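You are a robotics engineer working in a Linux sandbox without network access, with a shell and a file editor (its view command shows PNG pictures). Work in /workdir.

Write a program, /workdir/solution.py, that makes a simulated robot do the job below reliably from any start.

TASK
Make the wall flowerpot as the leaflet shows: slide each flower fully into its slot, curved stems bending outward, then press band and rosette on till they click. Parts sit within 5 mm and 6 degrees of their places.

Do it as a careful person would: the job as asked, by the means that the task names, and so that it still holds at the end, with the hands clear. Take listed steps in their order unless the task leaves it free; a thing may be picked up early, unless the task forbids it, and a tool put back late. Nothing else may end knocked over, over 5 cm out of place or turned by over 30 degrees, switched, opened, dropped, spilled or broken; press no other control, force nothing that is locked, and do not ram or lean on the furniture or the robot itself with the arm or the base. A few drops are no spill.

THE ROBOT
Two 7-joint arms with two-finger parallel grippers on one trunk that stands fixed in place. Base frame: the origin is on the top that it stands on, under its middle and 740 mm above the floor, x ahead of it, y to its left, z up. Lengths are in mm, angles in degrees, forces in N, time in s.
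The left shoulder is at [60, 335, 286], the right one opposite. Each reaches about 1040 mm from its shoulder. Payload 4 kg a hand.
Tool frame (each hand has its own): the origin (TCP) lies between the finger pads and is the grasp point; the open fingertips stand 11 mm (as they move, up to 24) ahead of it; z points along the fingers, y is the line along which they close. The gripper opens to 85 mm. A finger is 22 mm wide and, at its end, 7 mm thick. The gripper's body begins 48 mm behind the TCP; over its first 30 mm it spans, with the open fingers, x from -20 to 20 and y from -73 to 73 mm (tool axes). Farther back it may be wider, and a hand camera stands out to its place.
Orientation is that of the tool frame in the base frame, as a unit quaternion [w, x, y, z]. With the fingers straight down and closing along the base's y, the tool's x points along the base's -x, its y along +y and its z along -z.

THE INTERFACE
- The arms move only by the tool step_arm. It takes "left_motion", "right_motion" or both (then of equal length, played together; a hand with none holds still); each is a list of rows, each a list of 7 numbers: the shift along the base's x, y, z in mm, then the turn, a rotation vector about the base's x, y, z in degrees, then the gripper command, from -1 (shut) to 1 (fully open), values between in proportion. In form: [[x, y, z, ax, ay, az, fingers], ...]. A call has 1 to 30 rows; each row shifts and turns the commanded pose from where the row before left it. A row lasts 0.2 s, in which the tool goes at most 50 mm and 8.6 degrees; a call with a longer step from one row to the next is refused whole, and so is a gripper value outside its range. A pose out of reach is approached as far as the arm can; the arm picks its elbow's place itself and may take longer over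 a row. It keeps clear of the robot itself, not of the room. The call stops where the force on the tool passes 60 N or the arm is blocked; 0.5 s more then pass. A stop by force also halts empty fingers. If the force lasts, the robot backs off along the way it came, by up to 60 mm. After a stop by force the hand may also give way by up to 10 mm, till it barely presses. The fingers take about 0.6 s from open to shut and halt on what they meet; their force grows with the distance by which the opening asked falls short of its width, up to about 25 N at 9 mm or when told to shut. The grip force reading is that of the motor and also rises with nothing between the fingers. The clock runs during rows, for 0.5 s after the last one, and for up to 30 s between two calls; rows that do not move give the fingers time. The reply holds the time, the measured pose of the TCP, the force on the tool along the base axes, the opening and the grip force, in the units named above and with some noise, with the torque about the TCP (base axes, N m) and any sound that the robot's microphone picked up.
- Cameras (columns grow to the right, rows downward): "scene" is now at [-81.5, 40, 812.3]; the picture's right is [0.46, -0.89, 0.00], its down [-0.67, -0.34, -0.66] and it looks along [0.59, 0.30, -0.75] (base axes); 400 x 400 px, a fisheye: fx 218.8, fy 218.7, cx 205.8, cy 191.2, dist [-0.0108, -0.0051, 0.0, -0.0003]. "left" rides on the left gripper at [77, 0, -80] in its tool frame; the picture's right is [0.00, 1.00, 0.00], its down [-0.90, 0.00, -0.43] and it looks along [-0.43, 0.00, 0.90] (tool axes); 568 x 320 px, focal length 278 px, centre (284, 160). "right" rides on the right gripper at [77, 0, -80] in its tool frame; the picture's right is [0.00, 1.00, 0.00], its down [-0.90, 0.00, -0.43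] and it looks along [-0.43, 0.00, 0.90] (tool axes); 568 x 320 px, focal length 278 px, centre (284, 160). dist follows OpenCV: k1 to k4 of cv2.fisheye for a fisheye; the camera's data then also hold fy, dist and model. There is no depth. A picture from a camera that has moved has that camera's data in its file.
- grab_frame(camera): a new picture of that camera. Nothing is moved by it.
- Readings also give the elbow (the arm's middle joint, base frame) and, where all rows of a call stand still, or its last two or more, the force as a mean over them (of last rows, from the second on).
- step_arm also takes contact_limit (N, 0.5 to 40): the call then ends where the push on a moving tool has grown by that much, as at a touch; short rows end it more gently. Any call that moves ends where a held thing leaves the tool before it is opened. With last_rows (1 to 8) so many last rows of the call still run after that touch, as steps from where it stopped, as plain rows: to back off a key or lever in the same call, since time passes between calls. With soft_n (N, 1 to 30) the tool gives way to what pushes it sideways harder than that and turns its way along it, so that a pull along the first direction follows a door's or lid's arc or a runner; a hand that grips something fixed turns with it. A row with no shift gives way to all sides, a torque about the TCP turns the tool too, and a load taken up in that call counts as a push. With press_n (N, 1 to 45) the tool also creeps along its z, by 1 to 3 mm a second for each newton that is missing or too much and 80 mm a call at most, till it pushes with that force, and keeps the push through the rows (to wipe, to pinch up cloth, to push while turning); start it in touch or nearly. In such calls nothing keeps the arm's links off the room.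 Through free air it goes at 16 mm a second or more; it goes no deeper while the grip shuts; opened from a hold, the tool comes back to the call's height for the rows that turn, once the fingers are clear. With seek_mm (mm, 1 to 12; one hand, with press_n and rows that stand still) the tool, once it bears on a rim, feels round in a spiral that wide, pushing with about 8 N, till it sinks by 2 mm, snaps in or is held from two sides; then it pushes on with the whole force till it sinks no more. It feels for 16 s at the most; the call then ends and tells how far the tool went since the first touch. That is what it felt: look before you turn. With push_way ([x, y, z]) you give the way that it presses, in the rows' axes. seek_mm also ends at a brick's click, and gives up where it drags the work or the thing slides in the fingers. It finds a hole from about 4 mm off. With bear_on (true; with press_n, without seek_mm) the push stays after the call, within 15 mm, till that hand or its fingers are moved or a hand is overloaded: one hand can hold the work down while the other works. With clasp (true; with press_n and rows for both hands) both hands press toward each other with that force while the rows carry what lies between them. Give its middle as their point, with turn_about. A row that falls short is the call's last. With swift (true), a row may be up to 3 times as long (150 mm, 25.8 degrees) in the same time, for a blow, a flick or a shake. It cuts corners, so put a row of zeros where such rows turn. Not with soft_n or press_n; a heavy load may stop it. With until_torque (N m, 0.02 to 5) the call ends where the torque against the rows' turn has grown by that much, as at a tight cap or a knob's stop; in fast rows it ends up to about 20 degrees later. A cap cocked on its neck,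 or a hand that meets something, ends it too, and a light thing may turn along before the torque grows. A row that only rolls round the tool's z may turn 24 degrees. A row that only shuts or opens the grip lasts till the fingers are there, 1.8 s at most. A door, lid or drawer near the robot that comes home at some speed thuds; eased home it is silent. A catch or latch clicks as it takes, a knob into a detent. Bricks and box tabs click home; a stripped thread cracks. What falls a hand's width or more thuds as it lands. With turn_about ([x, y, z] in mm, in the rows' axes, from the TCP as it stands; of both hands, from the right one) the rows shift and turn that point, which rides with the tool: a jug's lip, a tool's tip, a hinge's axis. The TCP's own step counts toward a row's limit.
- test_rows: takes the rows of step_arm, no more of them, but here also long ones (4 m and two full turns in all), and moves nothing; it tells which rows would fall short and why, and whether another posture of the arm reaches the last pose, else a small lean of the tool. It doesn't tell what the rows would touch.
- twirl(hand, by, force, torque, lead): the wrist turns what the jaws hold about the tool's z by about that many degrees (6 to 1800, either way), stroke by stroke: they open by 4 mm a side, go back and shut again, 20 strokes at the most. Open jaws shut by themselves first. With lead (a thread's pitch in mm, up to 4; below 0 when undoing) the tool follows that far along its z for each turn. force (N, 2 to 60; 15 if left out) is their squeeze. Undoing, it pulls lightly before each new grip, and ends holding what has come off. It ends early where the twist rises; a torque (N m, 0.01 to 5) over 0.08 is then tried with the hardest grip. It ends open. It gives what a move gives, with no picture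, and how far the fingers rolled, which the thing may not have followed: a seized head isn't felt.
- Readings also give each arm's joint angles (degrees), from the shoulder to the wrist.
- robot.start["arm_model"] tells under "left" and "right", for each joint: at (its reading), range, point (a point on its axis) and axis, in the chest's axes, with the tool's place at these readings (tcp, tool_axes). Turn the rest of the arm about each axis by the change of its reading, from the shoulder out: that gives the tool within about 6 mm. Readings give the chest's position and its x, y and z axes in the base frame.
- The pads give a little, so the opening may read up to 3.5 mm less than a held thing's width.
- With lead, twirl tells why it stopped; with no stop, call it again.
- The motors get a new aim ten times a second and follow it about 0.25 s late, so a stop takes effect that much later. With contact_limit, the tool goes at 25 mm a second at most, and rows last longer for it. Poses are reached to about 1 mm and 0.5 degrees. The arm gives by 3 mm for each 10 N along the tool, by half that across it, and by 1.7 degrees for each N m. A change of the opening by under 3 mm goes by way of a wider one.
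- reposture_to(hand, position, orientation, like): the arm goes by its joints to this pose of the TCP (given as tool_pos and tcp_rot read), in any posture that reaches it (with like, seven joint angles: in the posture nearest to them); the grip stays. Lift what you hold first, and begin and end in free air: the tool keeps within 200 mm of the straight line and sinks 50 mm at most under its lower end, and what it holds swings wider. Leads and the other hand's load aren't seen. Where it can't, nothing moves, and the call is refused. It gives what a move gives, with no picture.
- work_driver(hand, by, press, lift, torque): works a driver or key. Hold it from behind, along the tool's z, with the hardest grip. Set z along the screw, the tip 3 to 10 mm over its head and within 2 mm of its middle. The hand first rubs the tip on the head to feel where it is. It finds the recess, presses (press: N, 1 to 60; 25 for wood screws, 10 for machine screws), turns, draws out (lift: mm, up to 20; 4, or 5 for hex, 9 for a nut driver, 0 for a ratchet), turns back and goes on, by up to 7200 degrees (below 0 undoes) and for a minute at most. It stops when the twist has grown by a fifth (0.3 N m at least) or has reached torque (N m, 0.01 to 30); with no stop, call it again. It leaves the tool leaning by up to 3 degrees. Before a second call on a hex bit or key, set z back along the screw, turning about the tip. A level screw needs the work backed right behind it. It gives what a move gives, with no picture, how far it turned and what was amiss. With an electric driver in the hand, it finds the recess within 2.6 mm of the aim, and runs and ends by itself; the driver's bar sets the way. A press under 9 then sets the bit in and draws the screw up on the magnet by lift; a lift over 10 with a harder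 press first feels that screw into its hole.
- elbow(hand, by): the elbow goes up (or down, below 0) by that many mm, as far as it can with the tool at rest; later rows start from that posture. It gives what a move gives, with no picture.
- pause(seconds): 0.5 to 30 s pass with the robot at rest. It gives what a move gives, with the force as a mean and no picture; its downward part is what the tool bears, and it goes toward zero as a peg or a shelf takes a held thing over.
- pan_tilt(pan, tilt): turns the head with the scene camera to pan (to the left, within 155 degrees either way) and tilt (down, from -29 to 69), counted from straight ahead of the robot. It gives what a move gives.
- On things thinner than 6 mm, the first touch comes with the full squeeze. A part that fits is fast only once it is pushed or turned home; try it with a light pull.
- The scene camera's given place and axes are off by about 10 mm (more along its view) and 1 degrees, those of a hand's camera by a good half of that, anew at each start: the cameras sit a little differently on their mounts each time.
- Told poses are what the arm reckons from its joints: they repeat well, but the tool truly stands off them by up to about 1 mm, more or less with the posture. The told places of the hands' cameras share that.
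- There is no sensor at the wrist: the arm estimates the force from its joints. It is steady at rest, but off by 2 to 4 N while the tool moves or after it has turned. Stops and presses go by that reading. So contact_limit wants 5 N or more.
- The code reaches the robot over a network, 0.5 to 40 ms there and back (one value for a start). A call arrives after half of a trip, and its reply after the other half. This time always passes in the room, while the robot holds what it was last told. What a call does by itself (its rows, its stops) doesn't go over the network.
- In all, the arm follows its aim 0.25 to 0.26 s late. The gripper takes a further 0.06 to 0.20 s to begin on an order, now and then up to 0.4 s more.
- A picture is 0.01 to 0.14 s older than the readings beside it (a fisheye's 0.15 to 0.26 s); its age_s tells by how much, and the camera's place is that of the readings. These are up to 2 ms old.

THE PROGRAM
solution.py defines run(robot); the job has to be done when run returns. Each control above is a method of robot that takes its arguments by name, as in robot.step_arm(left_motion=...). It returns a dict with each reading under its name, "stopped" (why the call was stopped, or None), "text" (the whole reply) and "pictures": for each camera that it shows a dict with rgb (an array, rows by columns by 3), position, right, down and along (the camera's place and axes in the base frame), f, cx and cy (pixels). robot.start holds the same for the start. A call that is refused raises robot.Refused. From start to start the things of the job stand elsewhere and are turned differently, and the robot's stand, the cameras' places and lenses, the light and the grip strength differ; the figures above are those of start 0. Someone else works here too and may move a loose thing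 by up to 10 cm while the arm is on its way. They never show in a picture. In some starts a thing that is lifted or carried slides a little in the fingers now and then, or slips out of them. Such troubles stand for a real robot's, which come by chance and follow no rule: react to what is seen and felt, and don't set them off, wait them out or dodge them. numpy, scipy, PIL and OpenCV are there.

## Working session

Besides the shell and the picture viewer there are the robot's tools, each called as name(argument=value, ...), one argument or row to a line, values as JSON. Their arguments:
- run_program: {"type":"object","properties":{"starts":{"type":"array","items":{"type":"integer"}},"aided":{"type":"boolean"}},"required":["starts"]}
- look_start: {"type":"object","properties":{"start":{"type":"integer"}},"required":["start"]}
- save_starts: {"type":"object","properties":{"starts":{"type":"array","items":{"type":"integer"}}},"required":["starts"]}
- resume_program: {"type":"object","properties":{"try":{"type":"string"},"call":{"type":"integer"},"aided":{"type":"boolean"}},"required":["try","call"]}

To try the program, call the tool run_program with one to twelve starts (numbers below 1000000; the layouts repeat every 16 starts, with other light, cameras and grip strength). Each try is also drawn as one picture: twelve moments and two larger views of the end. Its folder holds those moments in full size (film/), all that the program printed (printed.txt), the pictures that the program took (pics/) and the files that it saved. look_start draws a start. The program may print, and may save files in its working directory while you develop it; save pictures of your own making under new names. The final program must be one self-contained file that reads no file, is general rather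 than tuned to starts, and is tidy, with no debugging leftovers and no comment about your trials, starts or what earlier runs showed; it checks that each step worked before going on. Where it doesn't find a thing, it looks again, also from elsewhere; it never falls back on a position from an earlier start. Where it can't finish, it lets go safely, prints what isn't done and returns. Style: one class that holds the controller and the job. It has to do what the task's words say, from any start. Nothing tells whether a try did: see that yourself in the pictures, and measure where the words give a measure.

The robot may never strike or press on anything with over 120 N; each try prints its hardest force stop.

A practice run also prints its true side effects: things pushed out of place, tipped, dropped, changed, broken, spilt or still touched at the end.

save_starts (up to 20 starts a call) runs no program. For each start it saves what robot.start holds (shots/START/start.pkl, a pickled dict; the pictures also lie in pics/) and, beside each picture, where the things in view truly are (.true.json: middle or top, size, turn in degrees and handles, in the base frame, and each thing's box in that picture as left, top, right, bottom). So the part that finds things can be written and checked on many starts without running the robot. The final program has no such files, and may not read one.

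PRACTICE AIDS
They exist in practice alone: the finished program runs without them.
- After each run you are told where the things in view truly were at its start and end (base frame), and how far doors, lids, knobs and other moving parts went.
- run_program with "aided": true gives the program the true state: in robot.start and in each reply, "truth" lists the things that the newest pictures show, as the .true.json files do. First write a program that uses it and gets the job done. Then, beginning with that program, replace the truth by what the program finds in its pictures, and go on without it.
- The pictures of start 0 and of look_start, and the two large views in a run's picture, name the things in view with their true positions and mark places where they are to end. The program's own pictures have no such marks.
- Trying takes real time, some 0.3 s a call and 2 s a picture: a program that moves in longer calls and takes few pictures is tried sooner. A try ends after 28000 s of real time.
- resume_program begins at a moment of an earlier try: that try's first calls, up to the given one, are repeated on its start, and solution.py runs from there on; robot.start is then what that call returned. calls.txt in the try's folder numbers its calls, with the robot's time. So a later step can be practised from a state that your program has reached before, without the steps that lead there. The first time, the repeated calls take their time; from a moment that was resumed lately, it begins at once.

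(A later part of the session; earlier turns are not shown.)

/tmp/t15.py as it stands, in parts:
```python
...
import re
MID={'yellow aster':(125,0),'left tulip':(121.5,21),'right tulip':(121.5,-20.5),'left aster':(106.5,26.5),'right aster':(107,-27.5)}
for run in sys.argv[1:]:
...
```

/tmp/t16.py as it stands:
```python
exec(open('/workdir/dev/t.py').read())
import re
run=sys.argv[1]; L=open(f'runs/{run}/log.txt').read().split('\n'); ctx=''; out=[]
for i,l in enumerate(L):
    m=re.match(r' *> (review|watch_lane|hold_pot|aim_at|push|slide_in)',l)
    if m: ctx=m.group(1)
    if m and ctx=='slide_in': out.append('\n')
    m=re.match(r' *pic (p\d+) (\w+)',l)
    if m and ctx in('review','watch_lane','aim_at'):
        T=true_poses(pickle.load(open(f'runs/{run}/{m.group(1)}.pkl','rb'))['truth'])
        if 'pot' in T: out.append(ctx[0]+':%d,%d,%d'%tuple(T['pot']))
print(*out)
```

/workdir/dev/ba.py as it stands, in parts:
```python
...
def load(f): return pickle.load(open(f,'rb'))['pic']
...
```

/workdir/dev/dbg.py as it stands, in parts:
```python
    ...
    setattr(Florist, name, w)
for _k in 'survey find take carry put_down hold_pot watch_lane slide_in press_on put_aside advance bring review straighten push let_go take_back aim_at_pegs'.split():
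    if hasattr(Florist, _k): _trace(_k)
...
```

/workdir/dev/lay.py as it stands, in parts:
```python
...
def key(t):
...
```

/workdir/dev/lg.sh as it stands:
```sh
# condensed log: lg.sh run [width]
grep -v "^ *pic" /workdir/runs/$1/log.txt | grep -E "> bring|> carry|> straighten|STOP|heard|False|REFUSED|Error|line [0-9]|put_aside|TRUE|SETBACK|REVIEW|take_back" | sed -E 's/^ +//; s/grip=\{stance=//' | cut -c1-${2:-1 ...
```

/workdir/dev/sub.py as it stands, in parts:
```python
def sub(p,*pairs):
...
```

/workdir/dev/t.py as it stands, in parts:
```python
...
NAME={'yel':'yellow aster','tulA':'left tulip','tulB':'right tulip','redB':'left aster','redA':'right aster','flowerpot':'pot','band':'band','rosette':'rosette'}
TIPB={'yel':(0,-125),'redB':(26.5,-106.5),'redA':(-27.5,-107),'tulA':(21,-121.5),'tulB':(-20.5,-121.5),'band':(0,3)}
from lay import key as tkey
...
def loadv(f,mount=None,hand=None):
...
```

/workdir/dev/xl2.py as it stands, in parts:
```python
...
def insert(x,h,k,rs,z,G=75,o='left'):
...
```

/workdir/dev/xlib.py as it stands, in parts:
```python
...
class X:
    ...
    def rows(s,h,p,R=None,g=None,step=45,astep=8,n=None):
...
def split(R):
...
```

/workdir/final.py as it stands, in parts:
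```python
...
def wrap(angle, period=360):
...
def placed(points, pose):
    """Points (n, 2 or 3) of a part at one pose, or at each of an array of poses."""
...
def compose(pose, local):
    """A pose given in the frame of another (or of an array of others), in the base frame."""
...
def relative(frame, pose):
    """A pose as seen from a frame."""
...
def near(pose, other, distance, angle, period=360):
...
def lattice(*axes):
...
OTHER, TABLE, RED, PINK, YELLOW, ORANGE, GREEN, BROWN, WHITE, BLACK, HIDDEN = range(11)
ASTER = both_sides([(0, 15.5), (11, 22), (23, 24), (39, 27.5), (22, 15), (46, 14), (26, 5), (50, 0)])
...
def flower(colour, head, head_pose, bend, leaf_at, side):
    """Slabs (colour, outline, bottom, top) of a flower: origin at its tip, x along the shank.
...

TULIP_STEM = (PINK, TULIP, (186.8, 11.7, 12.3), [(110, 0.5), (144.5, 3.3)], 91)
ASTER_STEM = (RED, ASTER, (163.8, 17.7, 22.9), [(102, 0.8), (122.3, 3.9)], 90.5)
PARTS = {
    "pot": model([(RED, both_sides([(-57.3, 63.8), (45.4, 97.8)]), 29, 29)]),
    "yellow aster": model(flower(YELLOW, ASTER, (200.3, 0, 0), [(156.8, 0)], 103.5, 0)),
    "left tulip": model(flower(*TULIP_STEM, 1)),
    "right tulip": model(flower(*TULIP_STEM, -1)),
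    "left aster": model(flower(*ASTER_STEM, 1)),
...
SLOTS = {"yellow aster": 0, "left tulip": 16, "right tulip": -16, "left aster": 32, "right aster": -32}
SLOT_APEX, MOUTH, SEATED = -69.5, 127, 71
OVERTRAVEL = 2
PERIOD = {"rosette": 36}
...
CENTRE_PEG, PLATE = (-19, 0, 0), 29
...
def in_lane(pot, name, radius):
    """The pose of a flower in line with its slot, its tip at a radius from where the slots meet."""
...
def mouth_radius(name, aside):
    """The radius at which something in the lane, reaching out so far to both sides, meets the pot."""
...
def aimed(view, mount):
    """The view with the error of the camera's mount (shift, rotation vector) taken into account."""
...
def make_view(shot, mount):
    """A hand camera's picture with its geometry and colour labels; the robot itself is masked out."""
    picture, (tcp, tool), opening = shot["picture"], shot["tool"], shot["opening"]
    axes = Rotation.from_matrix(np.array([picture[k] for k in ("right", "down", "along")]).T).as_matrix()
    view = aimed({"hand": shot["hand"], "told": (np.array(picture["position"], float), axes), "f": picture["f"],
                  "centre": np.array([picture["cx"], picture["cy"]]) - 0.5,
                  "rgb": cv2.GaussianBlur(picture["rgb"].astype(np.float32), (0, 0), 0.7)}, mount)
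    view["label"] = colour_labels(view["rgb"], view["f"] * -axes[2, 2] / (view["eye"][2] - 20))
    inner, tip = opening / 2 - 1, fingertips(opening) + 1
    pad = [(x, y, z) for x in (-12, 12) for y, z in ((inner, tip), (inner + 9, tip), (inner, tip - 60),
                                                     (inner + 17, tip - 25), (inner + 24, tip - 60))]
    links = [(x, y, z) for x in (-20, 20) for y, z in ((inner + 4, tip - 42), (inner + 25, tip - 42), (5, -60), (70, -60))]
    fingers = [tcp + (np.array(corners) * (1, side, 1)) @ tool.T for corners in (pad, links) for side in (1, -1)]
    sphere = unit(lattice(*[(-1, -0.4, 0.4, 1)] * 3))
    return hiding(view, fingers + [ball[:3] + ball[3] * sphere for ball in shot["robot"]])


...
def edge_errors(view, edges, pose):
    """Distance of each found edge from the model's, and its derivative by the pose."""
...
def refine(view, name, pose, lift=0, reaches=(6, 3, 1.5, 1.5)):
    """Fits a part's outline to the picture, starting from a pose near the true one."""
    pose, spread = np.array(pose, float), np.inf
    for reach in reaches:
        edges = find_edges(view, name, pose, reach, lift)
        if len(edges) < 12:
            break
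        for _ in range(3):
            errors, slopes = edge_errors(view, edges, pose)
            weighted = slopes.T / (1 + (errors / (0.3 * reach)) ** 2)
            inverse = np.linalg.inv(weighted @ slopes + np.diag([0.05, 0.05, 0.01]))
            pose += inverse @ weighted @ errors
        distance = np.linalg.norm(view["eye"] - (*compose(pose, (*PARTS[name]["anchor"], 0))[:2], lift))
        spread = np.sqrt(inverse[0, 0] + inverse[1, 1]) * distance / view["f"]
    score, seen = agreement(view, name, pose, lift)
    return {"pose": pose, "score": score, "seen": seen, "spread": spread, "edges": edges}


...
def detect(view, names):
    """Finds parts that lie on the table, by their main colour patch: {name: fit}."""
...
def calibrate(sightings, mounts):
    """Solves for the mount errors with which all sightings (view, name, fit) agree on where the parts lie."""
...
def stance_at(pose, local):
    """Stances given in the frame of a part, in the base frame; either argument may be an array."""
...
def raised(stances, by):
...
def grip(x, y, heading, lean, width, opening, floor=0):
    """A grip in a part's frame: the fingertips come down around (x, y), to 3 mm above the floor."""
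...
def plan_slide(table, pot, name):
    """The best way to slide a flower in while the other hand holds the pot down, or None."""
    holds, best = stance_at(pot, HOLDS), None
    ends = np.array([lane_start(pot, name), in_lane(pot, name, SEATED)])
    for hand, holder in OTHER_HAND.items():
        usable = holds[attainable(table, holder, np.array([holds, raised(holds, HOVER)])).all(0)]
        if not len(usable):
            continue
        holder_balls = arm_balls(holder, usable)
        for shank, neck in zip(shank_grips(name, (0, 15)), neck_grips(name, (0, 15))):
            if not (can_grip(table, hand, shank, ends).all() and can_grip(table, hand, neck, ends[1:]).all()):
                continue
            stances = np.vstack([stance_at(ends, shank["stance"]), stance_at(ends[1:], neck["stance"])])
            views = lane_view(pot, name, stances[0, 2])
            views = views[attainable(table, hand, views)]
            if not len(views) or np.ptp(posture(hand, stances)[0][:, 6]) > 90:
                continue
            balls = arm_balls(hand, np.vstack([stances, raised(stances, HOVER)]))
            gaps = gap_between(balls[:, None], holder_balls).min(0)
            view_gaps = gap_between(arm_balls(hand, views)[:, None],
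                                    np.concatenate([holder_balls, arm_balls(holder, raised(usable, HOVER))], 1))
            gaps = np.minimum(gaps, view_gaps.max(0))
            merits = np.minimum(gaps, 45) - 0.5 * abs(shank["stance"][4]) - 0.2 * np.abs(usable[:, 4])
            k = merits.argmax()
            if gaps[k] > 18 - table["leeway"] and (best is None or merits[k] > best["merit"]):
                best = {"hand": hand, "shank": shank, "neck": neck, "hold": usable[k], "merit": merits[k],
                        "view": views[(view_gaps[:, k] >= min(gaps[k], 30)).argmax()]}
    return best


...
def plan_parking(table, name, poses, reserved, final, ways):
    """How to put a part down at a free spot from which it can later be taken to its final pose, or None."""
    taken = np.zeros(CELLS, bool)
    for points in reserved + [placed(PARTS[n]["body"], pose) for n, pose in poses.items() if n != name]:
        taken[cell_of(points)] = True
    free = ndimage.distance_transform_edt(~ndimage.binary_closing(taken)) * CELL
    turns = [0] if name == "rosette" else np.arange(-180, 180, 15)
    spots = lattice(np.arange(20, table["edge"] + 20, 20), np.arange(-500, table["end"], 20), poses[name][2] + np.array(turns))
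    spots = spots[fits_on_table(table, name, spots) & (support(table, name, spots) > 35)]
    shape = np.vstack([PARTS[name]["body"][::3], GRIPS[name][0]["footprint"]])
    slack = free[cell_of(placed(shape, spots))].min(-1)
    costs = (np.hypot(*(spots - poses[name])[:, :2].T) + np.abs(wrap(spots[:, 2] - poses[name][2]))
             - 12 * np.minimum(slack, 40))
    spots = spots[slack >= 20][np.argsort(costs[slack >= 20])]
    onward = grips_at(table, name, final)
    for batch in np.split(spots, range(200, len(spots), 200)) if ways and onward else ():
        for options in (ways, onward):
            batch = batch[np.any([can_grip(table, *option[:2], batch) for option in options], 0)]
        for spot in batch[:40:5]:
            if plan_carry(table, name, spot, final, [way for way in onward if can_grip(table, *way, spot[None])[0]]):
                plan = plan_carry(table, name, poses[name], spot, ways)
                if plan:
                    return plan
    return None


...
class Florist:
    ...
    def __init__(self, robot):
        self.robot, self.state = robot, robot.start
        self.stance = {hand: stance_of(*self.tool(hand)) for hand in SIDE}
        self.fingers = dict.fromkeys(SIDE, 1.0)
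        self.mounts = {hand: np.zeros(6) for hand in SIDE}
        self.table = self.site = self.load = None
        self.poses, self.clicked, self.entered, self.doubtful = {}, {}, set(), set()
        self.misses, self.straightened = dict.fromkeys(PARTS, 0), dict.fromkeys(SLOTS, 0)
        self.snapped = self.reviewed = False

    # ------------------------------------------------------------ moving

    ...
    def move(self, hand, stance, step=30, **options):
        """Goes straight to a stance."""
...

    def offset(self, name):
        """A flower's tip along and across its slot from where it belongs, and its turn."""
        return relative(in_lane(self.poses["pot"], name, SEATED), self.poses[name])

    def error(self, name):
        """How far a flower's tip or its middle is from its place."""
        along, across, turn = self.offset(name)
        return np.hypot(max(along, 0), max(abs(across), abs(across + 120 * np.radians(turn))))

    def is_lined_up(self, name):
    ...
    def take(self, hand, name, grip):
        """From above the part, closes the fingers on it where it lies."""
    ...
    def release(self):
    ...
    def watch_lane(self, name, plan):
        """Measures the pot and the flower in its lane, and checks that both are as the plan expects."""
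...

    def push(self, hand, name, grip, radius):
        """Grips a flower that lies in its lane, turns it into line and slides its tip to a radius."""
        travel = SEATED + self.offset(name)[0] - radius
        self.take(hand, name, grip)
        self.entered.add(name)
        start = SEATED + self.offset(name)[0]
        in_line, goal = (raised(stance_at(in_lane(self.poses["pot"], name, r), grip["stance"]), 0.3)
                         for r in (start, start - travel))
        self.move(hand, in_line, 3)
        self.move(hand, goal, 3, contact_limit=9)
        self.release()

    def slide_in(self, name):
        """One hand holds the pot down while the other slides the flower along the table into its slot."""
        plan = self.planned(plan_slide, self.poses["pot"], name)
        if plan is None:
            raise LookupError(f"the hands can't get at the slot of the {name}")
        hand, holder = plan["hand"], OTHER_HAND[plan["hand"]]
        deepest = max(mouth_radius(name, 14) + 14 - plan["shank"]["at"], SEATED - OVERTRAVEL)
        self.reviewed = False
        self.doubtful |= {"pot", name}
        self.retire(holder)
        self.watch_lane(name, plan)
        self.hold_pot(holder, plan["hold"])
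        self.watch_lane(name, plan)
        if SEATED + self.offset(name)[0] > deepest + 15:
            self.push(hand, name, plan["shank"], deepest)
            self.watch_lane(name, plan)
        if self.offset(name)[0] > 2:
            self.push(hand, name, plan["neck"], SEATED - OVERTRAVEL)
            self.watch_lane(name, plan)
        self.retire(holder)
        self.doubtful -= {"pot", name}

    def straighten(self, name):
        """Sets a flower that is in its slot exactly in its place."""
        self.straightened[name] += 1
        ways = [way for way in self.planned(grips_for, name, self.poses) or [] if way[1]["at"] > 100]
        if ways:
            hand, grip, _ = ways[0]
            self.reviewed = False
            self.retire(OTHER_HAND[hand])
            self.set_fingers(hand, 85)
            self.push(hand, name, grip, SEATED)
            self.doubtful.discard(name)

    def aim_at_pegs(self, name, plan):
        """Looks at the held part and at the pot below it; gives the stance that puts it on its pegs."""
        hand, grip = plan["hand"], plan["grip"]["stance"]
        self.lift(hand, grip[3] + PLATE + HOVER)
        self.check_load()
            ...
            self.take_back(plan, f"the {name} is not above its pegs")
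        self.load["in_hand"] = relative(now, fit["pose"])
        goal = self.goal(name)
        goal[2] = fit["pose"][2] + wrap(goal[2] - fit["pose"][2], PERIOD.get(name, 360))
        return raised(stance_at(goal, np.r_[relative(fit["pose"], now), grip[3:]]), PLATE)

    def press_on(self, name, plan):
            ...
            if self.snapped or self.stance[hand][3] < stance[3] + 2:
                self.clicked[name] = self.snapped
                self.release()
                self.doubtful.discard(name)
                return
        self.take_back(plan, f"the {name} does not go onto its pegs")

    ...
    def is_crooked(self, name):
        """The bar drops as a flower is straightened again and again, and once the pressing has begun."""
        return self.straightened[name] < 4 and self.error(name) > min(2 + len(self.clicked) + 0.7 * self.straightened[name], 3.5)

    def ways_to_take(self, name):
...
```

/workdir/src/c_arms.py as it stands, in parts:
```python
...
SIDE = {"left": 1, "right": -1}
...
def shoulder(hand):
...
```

```bash
cd /workdir && cat > /tmp/t17.py <<'E'
exec(open('/workdir/dev/t.py').read())
import re
for run in sys.argv[1:]:
    L=open(f'runs/{run}/log.txt').read().split('\n')
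    for i,l in enumerate(L):
        m=re.match(r' *> hold_pot (\w+) \[(.*)\]',l)
        if not m: continue
        h=m.group(1)[0]; st=np.array(m.group(2).split(),float); rows=[];pots=[]
        for k in L[i+1:]:
            q=re.match(r' *\. (\d+) (\w+) '+h+r' \S+ \[(.*?)\] F \[(.*?)\]',k)
            if q: rows.append(np.array(q.group(3).split(','),float))
            if '> advance' in k: break
        j=[n for n,r in enumerate(rows) if r[2]<st[3]+5]
        if not j: continue
        way=st[2]+(180 if st[4]>0 else 0)
        f=lambda r: placed([r[:2]-st[:2]],(0,0,-way))[0].round(1).tolist()+[round(r[2]-st[3],1)]
        print(run[4:],h,'lean',st[4],'reach %d'%np.hypot(*(st[:2]-shoulder(m.group(1))[:2])),*[f(r) for r in rows[j[0]-1:j[0]+4] if r[2]<200])
E
python /tmp/t17.py 024_start0 024_start1 024_start2; python /tmp/t16.py 024_start1;  python /tmp/t16.py 024_start2
```

```text
start0 r lean 35.0 reach 869 [0.0, 0.3, np.float64(12.3)] [0.7, 0.2, np.float64(0.3)] [1.2, 0.2, np.float64(0.0)] [-0.1, -0.1, np.float64(48.3)]
start0 r lean 35.0 reach 871 [-0.5, 0.0, np.float64(11.6)] [0.3, -0.0, np.float64(0.3)] [2.3, -0.0, np.float64(0.0)] [0.0, -0.1, np.float64(4.5)] [-0.9, -0.1, np.float64(58.0)]
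start0 r lean 35.0 reach 875 [0.6, 0.2, np.float64(12.3)] [1.0, -0.1, np.float64(0.1)] [2.6, -0.3, np.float64(-0.2)] [0.6, -0.1, np.float64(2.5)] [-0.3, -0.3, np.float64(58.8)]
start0 r lean 35.0 reach 875 [0.5, -0.3, np.float64(11.9)] [0.9, -0.0, np.float64(0.3)] [1.4, -0.2, np.float64(0.2)] [0.4, 0.0, np.float64(50.2)]
start0 r lean 35.0 reach 875 [0.4, -0.2, np.float64(12.8)] [0.5, -0.4, np.float64(0.4)] [2.2, -0.3, np.float64(0.2)] [1.8, -0.2, np.float64(9.9)] [-0.1, 0.3, np.float64(53.3)]
start0 r lean 35.0 reach 875 [0.2, -0.1, np.float64(12.2)] [0.7, 0.1, np.float64(0.0)] [2.6, 0.0, np.float64(0.1)] [-0.1, -0.2, np.float64(47.2)]
start1 r lean -35.0 reach 855 [0.1, -0.2, np.float64(12.0)] [0.2, -0.0, np.float64(0.2)] [1.5, -1.1, np.float64(0.0)] [0.4, 0.5, np.float64(49.8)]
start1 r lean -35.0 reach 859 [-0.0, -0.1, np.float64(11.9)] [0.5, -0.5, np.float64(0.3)] [0.9, -0.6, np.float64(0.2)] [0.0, 0.2, np.float64(50.9)]
start1 r lean -35.0 reach 859 [0.2, 0.2, np.float64(12.1)] [0.3, -0.6, np.float64(0.2)] [1.8, -1.0, np.float64(0.1)] [0.1, -0.3, np.float64(49.2)]
start1 r lean -35.0 reach 861 [0.3, -0.5, np.float64(12.9)] [0.7, -0.4, np.float64(0.1)] [1.4, -0.7, np.float64(0.0)] [0.2, 0.5, np.float64(49.9)]
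start1 r lean -35.0 reach 861 [-0.3, 0.0, np.float64(11.3)] [0.1, -0.1, np.float64(0.2)] [1.5, -0.7, np.float64(0.2)] [-0.2, 0.0, np.float64(50.0)]
start2 r lean -20.0 reach 463 [-0.0, 0.4, np.float64(11.9)] [-0.2, 0.4, np.float64(0.2)] [-0.1, 0.7, np.float64(0.0)] [-0.1, 0.1, np.float64(56.3)]
start2 r lean -20.0 reach 459 [0.5, 0.5, np.float64(12.2)] [0.2, 0.2, np.float64(0.2)] [-0.4, 0.5, np.float64(0.3)] [-0.6, 0.8, np.float64(8.3)] [-0.7, -0.3, np.float64(60.4)]
start2 r lean -20.0 reach 454 [0.5, -0.3, np.float64(11.9)] [0.2, 0.3, np.float64(0.0)] [-0.3, 1.1, np.float64(0.2)] [-0.2, 0.9, np.float64(8.6)] [-0.1, -0.7, np.float64(59.5)]
start2 r lean 35.0 reach 445 [-0.3, 0.4, np.float64(12.7)] [0.3, -0.0, np.float64(0.4)] [0.8, -0.3, np.float64(0.2)] [-0.6, -0.6, np.float64(56.0)]
start2 r lean -20.0 reach 457 [0.5, 0.1, np.float64(11.2)] [-0.4, -0.2, np.float64(0.1)] [-0.4, -0.0, np.float64(-0.1)] [-0.7, 1.5, np.float64(4.5)] [-1.0, -0.2, np.float64(59.5)]
start2 r lean 20.0 reach 458 [-0.0, 0.2, np.float64(11.9)] [0.3, 0.5, np.float64(0.3)] [0.1, 0.9, np.float64(0.1)] [-0.1, 0.4, np.float64(11.8)] [-0.4, -0.5, np.float64(60.0)]
start2 r lean 20.0 reach 455 [0.0, -0.4, np.float64(11.1)] [-0.2, 0.2, np.float64(0.2)] [-0.2, 0.6, np.float64(0.2)] [-0.2, 1.0, np.float64(7.8)] [-0.5, -0.2, np.float64(60.1)]

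 w:281,520,98 w:281,522,98 w:282,522,98 w:281,521,97 w:281,521,97 w:281,521,97 
 w:281,521,97 w:281,522,97 w:282,522,97 w:282,522,97 w:282,522,97 w:282,522,97 
 w:282,522,97 w:282,523,97 w:283,524,97 w:283,524,97 w:282,523,97 w:282,523,97 w:282,523,97 
 w:282,523,97 w:283,524,97 w:283,524,97 w:283,524,97 w:283,523,97 w:283,523,97 w:283,523,97 
 w:283,523,97 w:284,525,97 w:284,525,97 w:284,525,97 r:284,524,97 r:284,524,97 r:284,524,97 r:284,524,97 r:285,525,97 r:285,525,97 r:285,525,97 r:285,525,97 a:285,525,97 r:285,525,97 r:285,525,97 r:285,525,97 r:285,525,97 a:285,525,97 r:285,525,97 r:285,525,97

 w:175,119,0 w:175,119,0 w:175,118,0 w:175,118,0 w:175,118,0 w:175,118,0 w:175,118,0 w:175,118,0 w:175,118,0 
 w:175,118,0 w:174,112,0 w:174,112,0 w:174,112,0 w:174,112,0 w:174,112,0 w:174,112,0 
 w:174,112,0 w:173,113,0 w:173,113,0 w:173,113,0 w:173,113,0 w:173,113,0 
 w:173,113,0 w:174,114,0 w:174,114,0 w:174,114,0 w:174,114,0 w:174,114,0 w:174,114,0 
 w:174,114,0 w:174,114,0 w:173,114,0 w:173,114,0 r:173,113,0 r:173,113,0 r:173,111,-1 r:173,111,-1 r:172,110,-1 r:172,110,-1 r:171,111,-1 r:171,111,-1 r:169,114,-1 r:169,114,-1 
 w:169,114,-1 
 w:169,114,-1 w:169,114,-1 w:168,114,-1 r:168,114,-1 r:168,114,-1 
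 w:168,114,-1 w:168,114,-1 w:168,114,-1 r:168,114,-1 r:168,114,-1 r:168,114,-1 r:168,114,-1 r:168,114,-1 r:168,114,-1 a:168,114,-1 r:168,113,-1 r:168,113,-1 r:168,113,-1 r:168,113,-1 a:168,113,-1 r:169,115,-1 r:169,115,-1
```

```bash
cd /workdir && awk '/> slide_in left tulip/,/> push/' runs/024_start2/log.txt | cut -c1-190 | head -30; sh dev/lg.sh 024_start2 200 | sed -n '/REVIEW/,$p'
```

```text
    > slide_in left tulip
      > watch_lane left tulip {hand=left hold=[151.4 115.8 -0.3 50.1 -20.0] merit=41.00}
        . 141 repo l 336.90 [285.2, 166.7, 217.6] F [-0.3, 0.4, -0.3] op 85.20
        pic p034 left
        fit pot {pose=[175.0 115.6 -0.2] score=0.97 seen=1.00 spread=0.36} moved [0.2 -0.1 0.1] lift 0.00
        fit left tulip {pose=[242.2 153.3 15.5] score=0.94 seen=0.79 spread=0.45} moved [-0.4 0.2 -0.1] lift 0.00
      OFFSET left tulip [70.8 -1.1 -0.3] pot [175.0 115.6 -0.2]
      > hold_pot right [151.4 115.8 -0.3 50.1 -20.0]
        . 143 step r 338.10 [289.9, -689.8, 300.1] F [0.0, -1.3, -0.5] op 60.40
        . 144 repo r 346.20 [151.4, 116.4, 110.0] F [1.0, -0.4, 1.1] op 60.40
        pic p035 right
        fit pot {pose=[174.0 118.7 -0.3] score=0.99 seen=1.00 spread=0.18} moved [-0.9 3.1 -0.0] lift 0.00
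        . 146 step r 347.20 [151.9, 116.3, 62.3] F [0.0, -0.6, 1.0] op 60.40
        . 147 step r 349.30 [151.6, 116.0, 50.3] F [1.2, 0.5, 4.2] op 60.40 contact_limit=6
        . 148 step r 351.60 [151.0, 116.3, 50.4] F [-0.5, 1.0, 10.6] op 58.80 press_n=10
      > watch_lane left tulip {hand=left hold=[151.4 115.8 -0.3 50.1 -20.0] merit=41.00}
        . 149 repo l 353.00 [285.3, 166.7, 217.7] F [0.6, 0.9, 2.7] op 85.20
        pic p036 left
        fit pot {pose=[173.8 109.6 -0.2] score=0.84 seen=0.83 spread=0.40} moved [-0.2 -9.1 0.1] lift 0.00
        fit left tulip {pose=[242.2 153.2 15.5] score=0.93 seen=0.79 spread=0.44} moved [-0.0 -0.1 0.0] lift 0.00
      OFFSET left tulip [73.6 4.2 -0.3] pot [173.8 109.6 -0.2]
      > push left left tulip {stance=[77.0 0.0 180.0 27.1 0.0]} 73.13
REVIEW pot [173.7 111.4 -0.1] ya [1.6 0.5 0.7]2.5 lt [1.4 0.6 -1.2]2.4 rt [1.7 0.2 0.6]2.3 la [2.3 1.6 -0.7]2.8 ra [0.8 0.5 -0.4]0.9
> straighten yellow aster
> straighten left tulip
> straighten right tulip
> straighten left aster
REVIEW pot [172.6 111.2 -0.6] ya [0.6 0.6 0.7]2.1 lt [0.8 0.5 0.3]1.5 rt [0.3 1.0 0.7]2.6 la [1.6 0.4 0.1]1.7 ra [1.0 0.3 0.7]2.1
> straighten right aster
REVIEW pot [170.9 110.3 -0.8] ya [1.6 0.4 1.1]3.2 lt [2.0 0.0 0.8]2.6 rt [1.3 0.5 1.4]3.6 la [2.7 0.2 0.3]2.9 ra [1.3 -0.3 0.3]1.3
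> straighten yellow aster
> straighten right tulip
> straighten left aster
REVIEW pot [169.8 111.1 -0.5] ya [1.7 0.2 -0.3]1.8 lt [3.2 -0.5 0.2]3.2 rt [1.0 1.4 -0.5]1.8 la [1.2 1.2 -1.4]2.1 ra [2.6 0.4 -0.3]2.7
> straighten left tulip
REVIEW pot [169.3 111.7 -0.6] ya [3.2 0.1 -1.1]3.9 lt [0.6 -0.0 -0.9]2.1 rt [3.5 0.3 -0.7]3.7 la [1.5 1.4 -1.8]2.9 ra [5.8 0.8 -0.8]5.9
> bring right aster
REFUSED reposture_to [145.94335028135117, 111.9792398573054, 110.12606416007986] it found no way there; nothing moved
SETBACK InterruptedError('the right hand did not get to its place')
> bring right aster
. 500 step r 1045.00 [145.0, 115.6, 61.9] F [1.5, 1.0, -2.8] op 59.20 STOP the held thing left the tool; the commanded p
REVIEW pot [168.8 112.2 -0.7] ya [3.6 -0.1 -1.1]4.3 lt [0.8 -0.3 -0.9]2.3 rt [4.2 0.1 -0.6]4.3 la [1.4 1.2 -1.7]2.7 ra [0.9 -0.1 -0.3]1.1
> bring right tulip
. 529 step r 1116.80 [145.3, 113.5, 57.9] F [1.2, 1.7, -1.9] op 59.60 STOP the held thing left the tool; the commanded p
REVIEW pot [169.0 112.3 -0.6] ya [3.6 0.0 -1.2]4.4 lt [0.7 -0.1 -1.0]2.4 rt [-0.2 0.0 -0.6]1.2 la [1.3 1.6 -2.0]2.8 ra [0.6 0.0 -0.4]1.0
> straighten yellow aster
REVIEW pot [168.8 112.0 -1.0] ya [0.6 0.1 0.2]0.8 lt [0.8 0.2 -0.7]1.4 rt [0.1 0.1 -0.2]0.2 la [1.4 1.5 -1.4]2.1 ra [0.9 0.4 -0.0]0.9
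> bring band
> carry band {hand=left [-3.7 0.0 90.0 26.3 0.0]} goal=[204.8 111.3 -1.0]}
. 568 step l 1211.00 [201.7, 111.6, 54.4] F [-0.3, 0.6, 12.0] op 26.00 press_n=12 {'heard': 'snap'}
REVIEW pot [168.8 111.0 -1.2] ya [0.5 0.6 0.4]1.5 lt [0.9 0.6 -0.4]1.1 rt [0.2 0.4 0.1]0.7 la [1.7 1.4 -1.0]2.2 ra [1.0 0.5 0.3]1.6 band [0.1 0.2 0.0]
> bring rosette
> carry rosette {hand=right [2.3 -7.2 108.0 27.5 -20.0]} goal=[149.8 111.4 -1.2]}
. 592 step r 1260.60 [152.4, 107.2, 65.2] F [-1.7, 0.5, -0.6] op 40.80 contact_limit=8 STOP the force on the tool changed by as much as w
. 593 step r 1262.70 [152.9, 107.4, 56.2] F [-1.9, -2.9, 12.1] op 40.80 press_n=12 {'heard': 'snap'}
REVIEW pot [167.5 114.8 -1.3] ya [0.8 -0.1 0.4]1.1 lt [0.7 -0.6 -0.2]1.3 rt [1.0 0.3 -0.1]1.1 la [1.5 1.3 -1.1]2.0 ra [2.2 -0.7 0.5]2.3 band [0.5 0.1 -0.1] rosette [1.7 0.2 11.0]
```

```bash
cd /workdir && cat dev/lay.py | head -30; python - <<'E'
exec(open('/workdir/dev/t.py').read())
d=pickle.load(open('runs/024_start0/'+sorted(f for f in os.listdir('runs/024_start0') if f.startswith('p0'))[-1],'rb'))
for t in d['truth']: print(t)
for n,sl in (('yel',flower(YELLOW, ASTER, (200.3, 0, 0), [(156.8, 0)], 103.5, 0)),('tul',flower(*TULIP_STEM,1)),('ast',flower(*ASTER_STEM,1))):
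    P=np.vstack([s[1] for s in sl]); lo,hi=P.min(0),P.max(0); lo[0]=0; print(n,(lo+hi)/2,hi-lo)
E
```

```text
import json,glob,pickle,numpy as np
KEY={(54,243):'tulA',(53,243):'tulB',(56,250):'yel',(65,213):'redB',(67,214):'redA'}
def key(t):
    k=t['name'].split()[-1]
    if k=='stem': k=KEY.get((int(t['size'][0]),int(t['size'][1])),'?')
    if k=='t-shirt': k=t['name'].split()[1]
    return k
def layout(n):
    T={}
    for f in glob.glob(f'/workdir/shots/{n}/pics/*.true.json'):
        for t in json.load(open(f))['things']: T[key(t)]=t
    return T
if __name__=='__main__':
    for n in range(16):
        T=layout(n); print(n,' '.join(f"{k}:{int(T[k]['centre'][0])},{int(T[k]['centre'][1])},{int(T[k]['yaw'])}" for k in sorted(T)))
{'name': 'slotted flowerpot', 'centre': [326.0, 521.0, 19.0], 'size': [204.0, 115.0, 38.0], 'yaw': 24.0, 'tilt': 0, 'foot_top_z': [0.0, 38.0]}
{'name': 'aster stem', 'centre': [192.0, 536.0, 11.0], 'size': [65.0, 213.0, 22.0], 'yaw': 55.0, 'tilt': 0, 'foot_top_z': [0.0, 22.0]}
{'name': 'tulip stem', 'centre': [215.0, 594.0, 11.0], 'size': [54.0, 243.0, 22.0], 'yaw': 39.0, 'tilt': 0, 'foot_top_z': [0.0, 22.0]}
{'name': 'aster stem', 'centre': [275.0, 639.0, 11.0], 'size': [56.0, 250.0, 22.0], 'yaw': 23.0, 'tilt': 0, 'foot_top_z': [0.0, 22.0]}
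{'name': 'tulip stem', 'centre': [347.0, 653.0, 11.0], 'size': [53.0, 243.0, 22.0], 'yaw': 8.0, 'tilt': 0, 'foot_top_z': [0.0, 22.0]}
{'name': 'aster stem', 'centre': [407.0, 632.0, 11.0], 'size': [67.0, 214.0, 22.0], 'yaw': -8.0, 'tilt': 0, 'foot_top_z': [0.0, 22.0]}
{'name': 'scalloped rim band', 'centre': [312.0, 549.0, 96.0], 'size': [176.0, 26.0, 12.0], 'yaw': 24.0, 'tilt': 1, 'foot_top_z': [90.0, 103.0]}
{'name': 'foam rosette', 'centre': [303.0, -6.0, 8.0], 'size': [41.0, 39.0, 16.0], 'yaw': 7.0, 'tilt': 0, 'foot_top_z': [0.0, 16.0]}
{'name': 'leaflet', 'centre': [-115.0, 538.0, 133.0], 'size': [420.0, 193.0, 265.0], 'yaw': 87.0, 'tilt': 0, 'foot_top_z': [0.0, 265.0]}
yel [125.15   0.  ] [250.3  55. ]
tul [122.57  19.06] [245.14  53.53]
ast [105.81  26.1 ] [211.62  64.21]
```

```bash
cd /workdir && sed -i "s/'tulA':(21,-121.5),'tulB':(-20.5,-121.5)/'tulA':(19.3,-121.5),'tulB':(-19.1,-121.5)/" dev/t.py && sed -i "s/(121.5,21)/(121.5,19.3)/; s/(121.5,-20.5)/(121.5,-19.1)/" /tmp/t15.py && for r in 024_start0 024_start1 024_start2; do grep -E "^ *mounts" runs/$r/log.txt | cut -c1-120; grep -E "OFFSET|> push" runs/$r/log.txt | grep -A1 " 69$" | grep OFFSET | sed -E 's/.*OFFSET //; s/ pot.*//' | tr '\n' ';'; echo; done; for r in runs/01[2-9]* runs/02*; do echo -n "$r:$(ls $r | grep -c '^p.*pkl') "; done; python - <<'E'
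import pickle,glob
for r in ('012_start3','013_start9','014_start3','024_start1'):
    fs=sorted(glob.glob(f'/workdir/runs/{r}/*.pkl')); d=pickle.load(open(fs[0],'rb')); print(r,len(fs),fs[0],type(d),list(d)[:8] if isinstance(d,dict) else len(d))
E
```

```text
mounts {left=[-4.4 2.1 1.2 -0.6 -0.6 0.2] right=[2.6 -2.7 4.9 -0.2 -0.2 0.1]} edge 450.00 band [186.5 -70.1 -147.0] righ
yellow aster [0.5 -0.7 1.3];left tulip [0.7 -1.8 0.7];right tulip [0.1 0.3 -0.0];left aster [0.9 -1.2 0.7];right aster [0.8 0.9 -0.4];
mounts {left=[-1.6 -4.6 -3.4 0.1 -0.8 -0.0] right=[-2.3 -0.9 10.2 -0.0 -0.6 -0.7]} edge 450.00 left aster [308.3 778.5 -
yellow aster [-1.0 -0.7 -0.3];right tulip [-1.9 -0.1 0.2];left aster [-0.5 -1.7 1.4];right aster [-0.6 0.8 -0.6];
mounts {left=[-8.8 0.5 -4.1 0.1 -0.8 0.2] right=[3.9 -2.0 -3.4 -0.2 0.8 -0.0]} edge 450.00 band [283.2 -288.6 161.7] rig
yellow aster [0.4 -0.3 -0.4];left tulip [0.3 0.1 -1.0];left aster [1.1 -0.5 -0.3];right aster [1.1 1.5 -1.0];right aster [0.9 1.6 -0.7];right tulip [0.4 0.7 -0.6];
runs/012_start0:0 runs/012_start1:0 runs/012_start2:0 runs/012_start3:0 runs/012_start4:0 runs/012_start5:0 runs/012_start6:0 runs/012_start7:0 runs/013_start10:0 runs/013_start11:0 runs/013_start12:0 runs/013_start13:0 runs/013_start14:0 runs/013_start15:0 runs/013_start8:0 runs/013_start9:0 runs/014_start0:14 runs/014_start1:14 runs/014_start2:14 runs/014_start3:14 runs/014_start4:14 runs/014_start5:14 runs/014_start6:14 runs/014_start7:14 runs/015_start0:0 runs/015_start2:0 runs/016_start0:34 runs/016_start2:16 runs/017_start0:21 runs/018_start10:0 runs/019_start0:56 runs/020_start0:7 runs/021_start0:58 runs/022_start0:10 runs/023_start0:24 runs/024_start0:107 runs/024_start1:84 runs/024_start2:118 012_start3 6 /workdir/runs/012_start3/v0.pkl <class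 'dict'> ['pic', 'truth', 'state']
013_start9 6 /workdir/runs/013_start9/v0.pkl <class 'dict'> ['pic', 'truth', 'state']
014_start3 15 /workdir/runs/014_start3/mounts.pkl <class 'dict'> ['left', 'right']
024_start1 106 /workdir/runs/024_start1/p000.pkl <class 'dict'> ['shot', 'mount', 'truth', 'poses']
```

```bash
cd /workdir && cat > /tmp/t18.py <<'E'
exec(open('/workdir/dev/t.py').read())
MID={'yellow aster':(125,0),'left tulip':(121.5,19.3),'right tulip':(121.5,-19.1),'left aster':(106.5,26.5),'right aster':(107,-27.5),'pot':(0,0),'band':(-3,0)}
def calib2(sightings, mounts, fat=True):
    poses, tracks = [], []
    for view, name, fit in sorted(sightings, key=lambda sighting: sighting[2]["spread"]):
        same = [k for k, (other, pose) in enumerate(poses) if other == name and near(pose, fit["pose"], 40, 8)]
        if not same: poses.append((name, fit["pose"]))
        scale = view["f"] / np.linalg.norm(view["eye"] - (*fit["pose"][:2], 0))
        tracks.append((view, fit["edges"], same[0] if same else len(poses) - 1, scale))
    def errors(unknowns):
        mount = dict(zip(mounts, unknowns[:12].reshape(2, 6))); b=dict(zip(mounts,unknowns[12:14]*fat))
        return [scale * edge_errors(aimed(view, mount[view["hand"]]), edges, unknowns[14:].reshape(-1, 3)[k])[0]-b[view['hand']] for view, edges, k, scale in tracks]
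    unknowns = np.concatenate([*mounts.values(),[0,0], *(pose for _, pose in poses)])
    for _ in range(2):
        unknowns = least_squares(lambda x: np.concatenate(errors(x) + [x[:12] * np.tile([0.3] * 3 + [3] * 3, 2),x[12:14]]), unknowns, loss="soft_l1", f_scale=0.4, max_nfev=30, ftol=1e-5).x
        misfit = np.array([np.median(np.abs(e)) for e in errors(unknowns)])
        tracks = [track for track, m in zip(tracks, misfit) if m < 3 * np.median(misfit) + 0.2]
    return dict(zip(mounts, unknowns[:12].reshape(2, 6))),unknowns[12:14]
def sight(fs,mounts):
    V=[loadv(f,mounts) for f in fs]
    return [(v,n,f) for v in V for n,f in detect(v,list(PARTS)).items() if f['seen']>.6 and f['score']>.7 and n!='rosette']
def height_err(S,mounts):
    # best extra height/shift with truth fixed
    out=[]
    for h in SIDE:
        A=[];b=[];vs={}
        for v,n,f in S:
            if v['hand']!=h or n not in v['truth']: continue
            v2=aimed(v,mounts[h]); p=refine(v2,n,f['pose'],0,(3,1.5,1.5))['pose']
            e=compose(p,(*MID[n],0))[:2]-compose(v['truth'][n],(*MID[n],0))[:2]
            r=(compose(p,(*PARTS[n]['anchor'],0))[:2]-v2['eye'][:2])/(v2['eye'][2]-15)
            if np.hypot(*e)<8: A+=[(r[0],1,0),(r[1],0,1)]; b+=list(e)
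        x=np.linalg.lstsq(np.array(A),np.array(b),rcond=None)[0]; out.append(f'{h[0]} dz {x[0]:.1f} sh {x[1]:.1f},{x[2]:.1f} rms {np.sqrt(np.mean(np.square(b))):.2f}')
    return out
for run in sys.argv[1:]:
    fs=sorted(glob.glob(f'runs/{run}/p*.pkl'))[:14]
    m={h:np.zeros(6) for h in SIDE}
    S=sight(fs,m); m=calibrate(S,m); S=sight(fs,m)
    m1=calibrate(S,m); m2,b=calib2(S,m)
    print(run,*height_err(S,m1),'|| fat',b,*height_err(S,m2),flush=True)
E
time python /tmp/t18.py 024_start0 024_start1 024_start2 014_start{3,4,5,6,7}
```

```text
024_start0 l dz 0.0 sh 1.0,-0.5 rms 1.40 r dz 0.4 sh 0.6,-0.7 rms 0.91 || fat [-0.1  -0.02] l dz -0.1 sh 0.9,-0.5 rms 1.39 r dz 0.3 sh 0.6,-0.7 rms 0.91
024_start1 l dz -0.6 sh 0.6,-1.3 rms 1.34 r dz -0.3 sh 0.8,-0.3 rms 1.17 || fat [-0.09 -0.18] l dz -0.8 sh 0.6,-1.3 rms 1.39 r dz -0.7 sh 0.8,-0.2 rms 1.23
024_start2 l dz 0.5 sh 1.8,-1.7 rms 1.92 r dz -0.1 sh 1.2,-1.1 rms 1.93 || fat [-0.05 -0.09] l dz 0.5 sh 1.8,-1.7 rms 1.93 r dz -0.1 sh 1.2,-1.1 rms 1.94
014_start3 l dz -0.5 sh 0.6,0.6 rms 1.01 r dz 0.0 sh 1.3,0.3 rms 1.09 || fat [-0.1  -0.12] l dz -0.6 sh 0.6,0.6 rms 1.03 r dz -0.2 sh 1.3,0.3 rms 1.11
014_start4 l dz -0.5 sh 0.2,0.3 rms 0.99 r dz -0.8 sh 0.3,0.6 rms 0.99 || fat [-0.1  -0.11] l dz -0.7 sh 0.2,0.3 rms 1.02 r dz -0.9 sh 0.4,0.6 rms 1.02
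014_start5 l dz 0.1 sh 1.1,-0.1 rms 1.04 r dz -0.1 sh 1.3,-0.0 rms 1.08 || fat [-0.07 -0.12] l dz -0.0 sh 1.1,-0.1 rms 1.05 r dz -0.3 sh 1.3,0.0 rms 1.13
014_start6 l dz 0.4 sh 0.8,0.6 rms 1.04 r dz 0.0 sh -0.5,-0.3 rms 0.95 || fat [-0.03 -0.12] l dz 0.3 sh 0.8,0.7 rms 1.05 r dz -0.1 sh -0.5,-0.2 rms 0.91
014_start7 l dz 0.0 sh 0.7,-0.7 rms 0.93 r dz -2.3 sh 0.4,0.3 rms 1.52 || fat [-0.03 -0.17] l dz 0.0 sh 0.7,-0.7 rms 0.94 r dz -2.4 sh 0.4,0.3 rms 1.56
real	0m59.746s
user	1m25.442s
sys	0m1.318s
```

```bash
cd /workdir && cat dev/sub.py && python - <<'E'
import sys; sys.path.insert(0,'dev')
from sub import sub
sub('src/a_shapes.py',
("(186.8, 11.7, 12.3), [(110, 0.5), (144.5, 3.3)], 91)","(186.2, 11.7, 12.3), [(110, 0.5), (143.9, 3.3)], 90.6)"),
("(163.8, 17.7, 22.9), [(102, 0.8), (122.3, 3.9)], 90.5)","(164.4, 17.7, 22.9), [(102, 0.8), (122.9, 3.9)], 90.9)"),
("OVERTRAVEL = 2","OVERTRAVEL = 3"))
sub('src/d_plan.py',
("""            merits = np.minimum(gaps, 45) - 0.5 * abs(shank["stance"][4]) - 0.2 * np.abs(usable[:, 4])
""","""            askew = np.abs(np.sin(np.radians(usable[:, 2] - pot[2])))
            merits = np.minimum(gaps, 45) - 0.5 * abs(shank["stance"][4]) - (0.2 + 0.3 * askew) * np.abs(usable[:, 4])
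"""),
("""    spots = lattice(np.arange(20, table["edge"] + 20, 20), np.arange(-500, table["end"], 20), poses[name][2] + np.array(turns))
""","""    spots = lattice(np.arange(20, table["edge"] + 20, 20), np.arange(-500, table["end"], 20),
                    poses[name][2] + np.array(turns))
"""))
sub('src/b_vision.py',
("""    links = [(x, y, z) for x in (-20, 20) for y, z in ((inner + 4, tip - 42), (inner + 25, tip - 42), (5, -60), (70, -60))]
""","""    links = [(x, y, z) for x in (-20, 20) for y, z in ((inner + 4, tip - 42), (inner + 25, tip - 42),
                                                       (5, -60), (70, -60))]
"""))
sub('src/e_job.py',
("""        self.snapped = self.reviewed = False

    # ------------------------------------------------------------ moving""","""        self.seats = [SEATED]
        self.snapped = self.reviewed = False

    # ------------------------------------------------------------ moving"""),
('''    def offset(self, name):
        """A flower's tip along and across its slot from where it belongs, and its turn."""
        return relative(in_lane(self.poses["pot"], name, SEATED), self.poses[name])

    def error(self, name):
        """How far a flower's tip or its middle is from its place."""
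        along, across, turn = self.offset(name)
        return np.hypot(max(along, 0), max(abs(across), abs(across + 120 * np.radians(turn))))
''','''    def seat(self):
        """The radius at which the pictures show the tip of a flower that is pushed home."""
        return min(np.median(self.seats), SEATED)

    def offset(self, name):
        """A flower's tip along and across its slot from where it belongs, and its turn."""
        return relative(in_lane(self.poses["pot"], name, self.seat()), self.poses[name])

    def error(self, name, slack=0):
        """How far a flower's tip or its middle is from its place, not counting some slack along the slot."""
        along, across, turn = self.offset(name)
        return np.hypot(max(along - slack, 0), max(abs(across), abs(across + 120 * np.radians(turn))))
'''),
('''    def push(self, hand, name, grip, radius):
        """Grips a flower that lies in its lane, turns it into line and slides its tip to a radius."""
        travel = SEATED + self.offset(name)[0] - radius
        self.take(hand, name, grip)
        self.entered.add(name)
        start = SEATED + self.offset(name)[0]
''','''    def push(self, hand, name, grip, short):
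        """Grips a flower that lies in its lane, turns it into line and slides it to some way short of its seat."""
        travel = max(self.offset(name)[0] - short, 0)
        self.take(hand, name, grip)
        self.entered.add(name)
        start = self.seat() + self.offset(name)[0]
'''),
("self.move(hand, goal, 3, contact_limit=9)","self.move(hand, goal, 0.7, contact_limit=9)"),
('''        deepest = max(mouth_radius(name, 14) + 14 - plan["shank"]["at"], SEATED - OVERTRAVEL)
''','''        short = max(mouth_radius(name, 14) + 14 - plan["shank"]["at"] - SEATED, 4)
'''),
('''        if SEATED + self.offset(name)[0] > deepest + 15:
            self.push(hand, name, plan["shank"], deepest)
            self.watch_lane(name, plan)
        if self.offset(name)[0] > 2:
            self.push(hand, name, plan["neck"], SEATED - OVERTRAVEL)
            self.watch_lane(name, plan)
''','''        if self.offset(name)[0] > short + 15:
            self.push(hand, name, plan["shank"], short)
            self.watch_lane(name, plan)
        self.push(hand, name, plan["neck"], -OVERTRAVEL)
        self.watch_lane(name, plan)
        self.seats.append(self.seat() + self.offset(name)[0])
'''),
('''        """Sets a flower that is in its slot exactly in its place."""''','''        """Turns a flower that is in its slot into line, stopping short of where it would push the pot away."""'''),
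("self.push(hand, name, grip, SEATED)","self.push(hand, name, grip, 1.5)"),
('''    def aim_at_pegs(self, name, plan):
        """Looks at the held part and at the pot below it; gives the stance that puts it on its pegs."""
''','''    def aim_at_pegs(self, name, plan, play):
        """Looks at the held part and at the pot below it; gives the stance that puts it on its pegs.

        The fingers fix the part but for a slide along them, which is allowed for if it exceeds some play.
        """
'''),
('''        self.load["in_hand"] = relative(now, fit["pose"])
        goal = self.goal(name)
        goal[2] = fit["pose"][2] + wrap(goal[2] - fit["pose"][2], PERIOD.get(name, 360))
        return raised(stance_at(goal, np.r_[relative(fit["pose"], now), grip[3:]]), PLATE)
''','''        in_hand, seen = self.load["in_hand"], relative(now, fit["pose"])
        if abs(seen[0] - in_hand[0]) > play:
            in_hand[0] = seen[0]
        return raised(stance_at(self.goal(name), np.r_[relative(in_hand, (0, 0, 0)), grip[3:]]), PLATE)

    def snug_up(self, hand, stance):
        """By the part just pressed on, draws the pot against the flowers, so that no slack is left in the slots."""
        slack = np.clip(np.mean([self.offset(name)[0] for name in SLOTS]) + 1, 0, 4)
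        shift = placed([(slack, 0)], (0, 0, self.poses["pot"][2]))[0]
        self.move(hand, np.r_[stance[:2] + shift, stance[2], self.stance[hand][3:]], 0.7, contact_limit=12)
'''),
('''        for _ in range(3):
            stance = self.aim_at_pegs(name, plan)
''','''        for play in (2.5, 0, 0):
            stance = self.aim_at_pegs(name, plan, play)
'''),
('''                self.clicked[name] = self.snapped
                self.release()
''','''                self.clicked[name] = self.snapped
                self.snug_up(hand, stance)
                self.release()
'''),
('''        return self.straightened[name] < 4 and self.error(name) > min(2 + len(self.clicked) + 0.7 * self.straightened[name], 3.5)
''','''        bar = min(2.2 + 0.5 * (len(self.clicked) + self.straightened[name]), 3.2)
        return self.straightened[name] < 4 and self.error(name, 1.5) > bar
'''))
E
sed -i 's/take_back aim_at_pegs/take_back aim_at_pegs snug_up/' dev/dbg.py; sh dev/mk.sh; awk 'length>120' final.py; grep -n "SEATED" src/e_job.py
```

```text
def sub(p,*pairs):
    p='/workdir/'+p; s=open(p).read()
    for a,b in pairs:
        assert s.count(a)==1,(p,a,s.count(a)); s=s.replace(a,b)
    open(p,'w').write(s)
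25:        self.seats = [SEATED]
111:        return min(np.median(self.seats), SEATED)
125:        mouth = mouth_radius(name, 6) - SEATED
136:                and SEATED + self.offset(name)[0] < mouth_radius(name, 0) - 5] + list(self.clicked)
395:        short = max(mouth_radius(name, 14) + 14 - plan["shank"]["at"] - SEATED, 4)
```

```bash
cd /workdir && for r in 0 1 2; do grep -B3 -A3 "heard" runs/024_start$r/log.txt | grep -E "^ *\. " | cut -c1-140; done; grep -m1 -A3 "press_n" runs/024_start1/calls.txt | cut -c1-300
```

```text
      . 514 step l 1058.80 [313.8, 551.4, 68.5] F [7.8, 1.3, -5.1] op 26.10
      . 515 step l 1062.30 [314.5, 551.6, 56.0] F [0.5, 0.6, 0.9] op 26.10 contact_limit=8
      . 516 step l 1064.50 [314.8, 552.1, 54.9] F [0.6, -1.3, 10.0] op 26.10 press_n=12 {'heard': 'snap'}
      . 517 step l 1065.80 [314.6, 552.1, 54.9] F [0.5, -0.9, -0.4] op 44.10
      . 518 step l 1066.90 [314.5, 551.7, 110.6] F [0.5, -0.7, -1.9] op 44.10
      . 519 step l 1068.50 [314.3, 551.6, 110.3] F [0.9, -0.8, -1.0] op 84.70
      . 539 step l 1113.60 [335.4, 503.1, 67.4] F [7.2, 0.0, -3.7] op 40.90
      . 540 step l 1116.90 [335.8, 503.6, 54.5] F [-1.1, 0.2, 0.8] op 40.90 contact_limit=8
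      . 541 step l 1119.00 [336.0, 503.8, 53.0] F [-2.9, -1.3, 12.8] op 40.90 press_n=12 {'heard': 'snap'}
      . 542 step l 1120.60 [335.9, 503.8, 53.1] F [-1.0, 0.5, -0.2] op 56.00
      . 543 step l 1121.70 [335.4, 503.2, 109.0] F [-1.3, 1.1, -2.0] op 56.00
      . 544 step l 1122.80 [335.5, 503.3, 108.7] F [-1.2, 0.7, -3.0] op 84.70
      . 365 step l 758.50 [288.4, 559.4, 71.5] F [1.3, -1.1, -0.7] op 25.90
      . 366 step l 762.00 [288.9, 558.6, 58.2] F [-0.2, -0.1, 0.6] op 25.90 contact_limit=8 {'heard': 'snap'}
      . 367 step l 762.90 [288.7, 558.5, 58.0] F [0.2, 0.5, 0.4] op 44.00
      . 368 step l 764.00 [289.1, 559.3, 118.4] F [0.0, 0.2, -0.5] op 44.00
      . 369 step l 765.60 [288.6, 558.8, 118.0] F [0.5, -0.1, 0.6] op 85.10
      . 391 step l 814.50 [284.9, 506.6, 67.3] F [1.2, 0.3, 1.2] op 40.80
      . 392 step l 817.80 [286.0, 507.3, 53.9] F [0.5, 1.2, 1.1] op 40.80 contact_limit=8 {'heard': 'snap'}
      . 393 step l 818.70 [286.0, 507.2, 53.9] F [0.2, 0.3, 0.2] op 56.00
      . 394 step l 819.60 [285.9, 507.9, 114.3] F [0.2, -0.5, -0.4] op 56.00
      . 395 step l 820.70 [285.7, 507.7, 113.9] F [0.7, 0.0, -0.7] op 85.10
      . 566 step l 1205.30 [201.6, 112.1, 69.2] F [-0.8, -1.5, 0.0] op 26.00
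      . 567 step l 1208.80 [201.7, 112.2, 56.0] F [-1.7, -0.7, 0.9] op 26.00 contact_limit=8
      . 568 step l 1211.00 [201.7, 111.6, 54.4] F [-0.3, 0.6, 12.0] op 26.00 press_n=12 {'heard': 'snap'}
      . 569 step l 1212.30 [201.5, 111.8, 54.4] F [-0.8, 0.4, 0.2] op 44.00
      . 570 step l 1213.40 [201.8, 112.3, 111.1] F [0.3, -0.5, -0.6] op 44.00
      . 571 step l 1214.50 [202.0, 111.6, 109.8] F [-1.9, -0.3, -0.4] op 85.20
      . 591 step r 1257.70 [152.7, 106.6, 70.3] F [1.1, -1.1, 0.0] op 40.80
      . 592 step r 1260.60 [152.4, 107.2, 65.2] F [-1.7, 0.5, -0.6] op 40.80 contact_limit=8 STOP the force on the tool changed by as much a
      . 593 step r 1262.70 [152.9, 107.4, 56.2] F [-1.9, -2.9, 12.1] op 40.80 press_n=12 {'heard': 'snap'}
      . 594 step r 1264.00 [152.8, 106.9, 56.1] F [-1.3, 0.6, -0.8] op 55.60
      . 595 step r 1265.20 [152.6, 107.1, 112.3] F [-1.3, 0.7, -2.7] op 55.60
      . 596 step r 1266.10 [152.5, 107.2, 111.6] F [0.5, 0.7, -1.7] op 85.20
```

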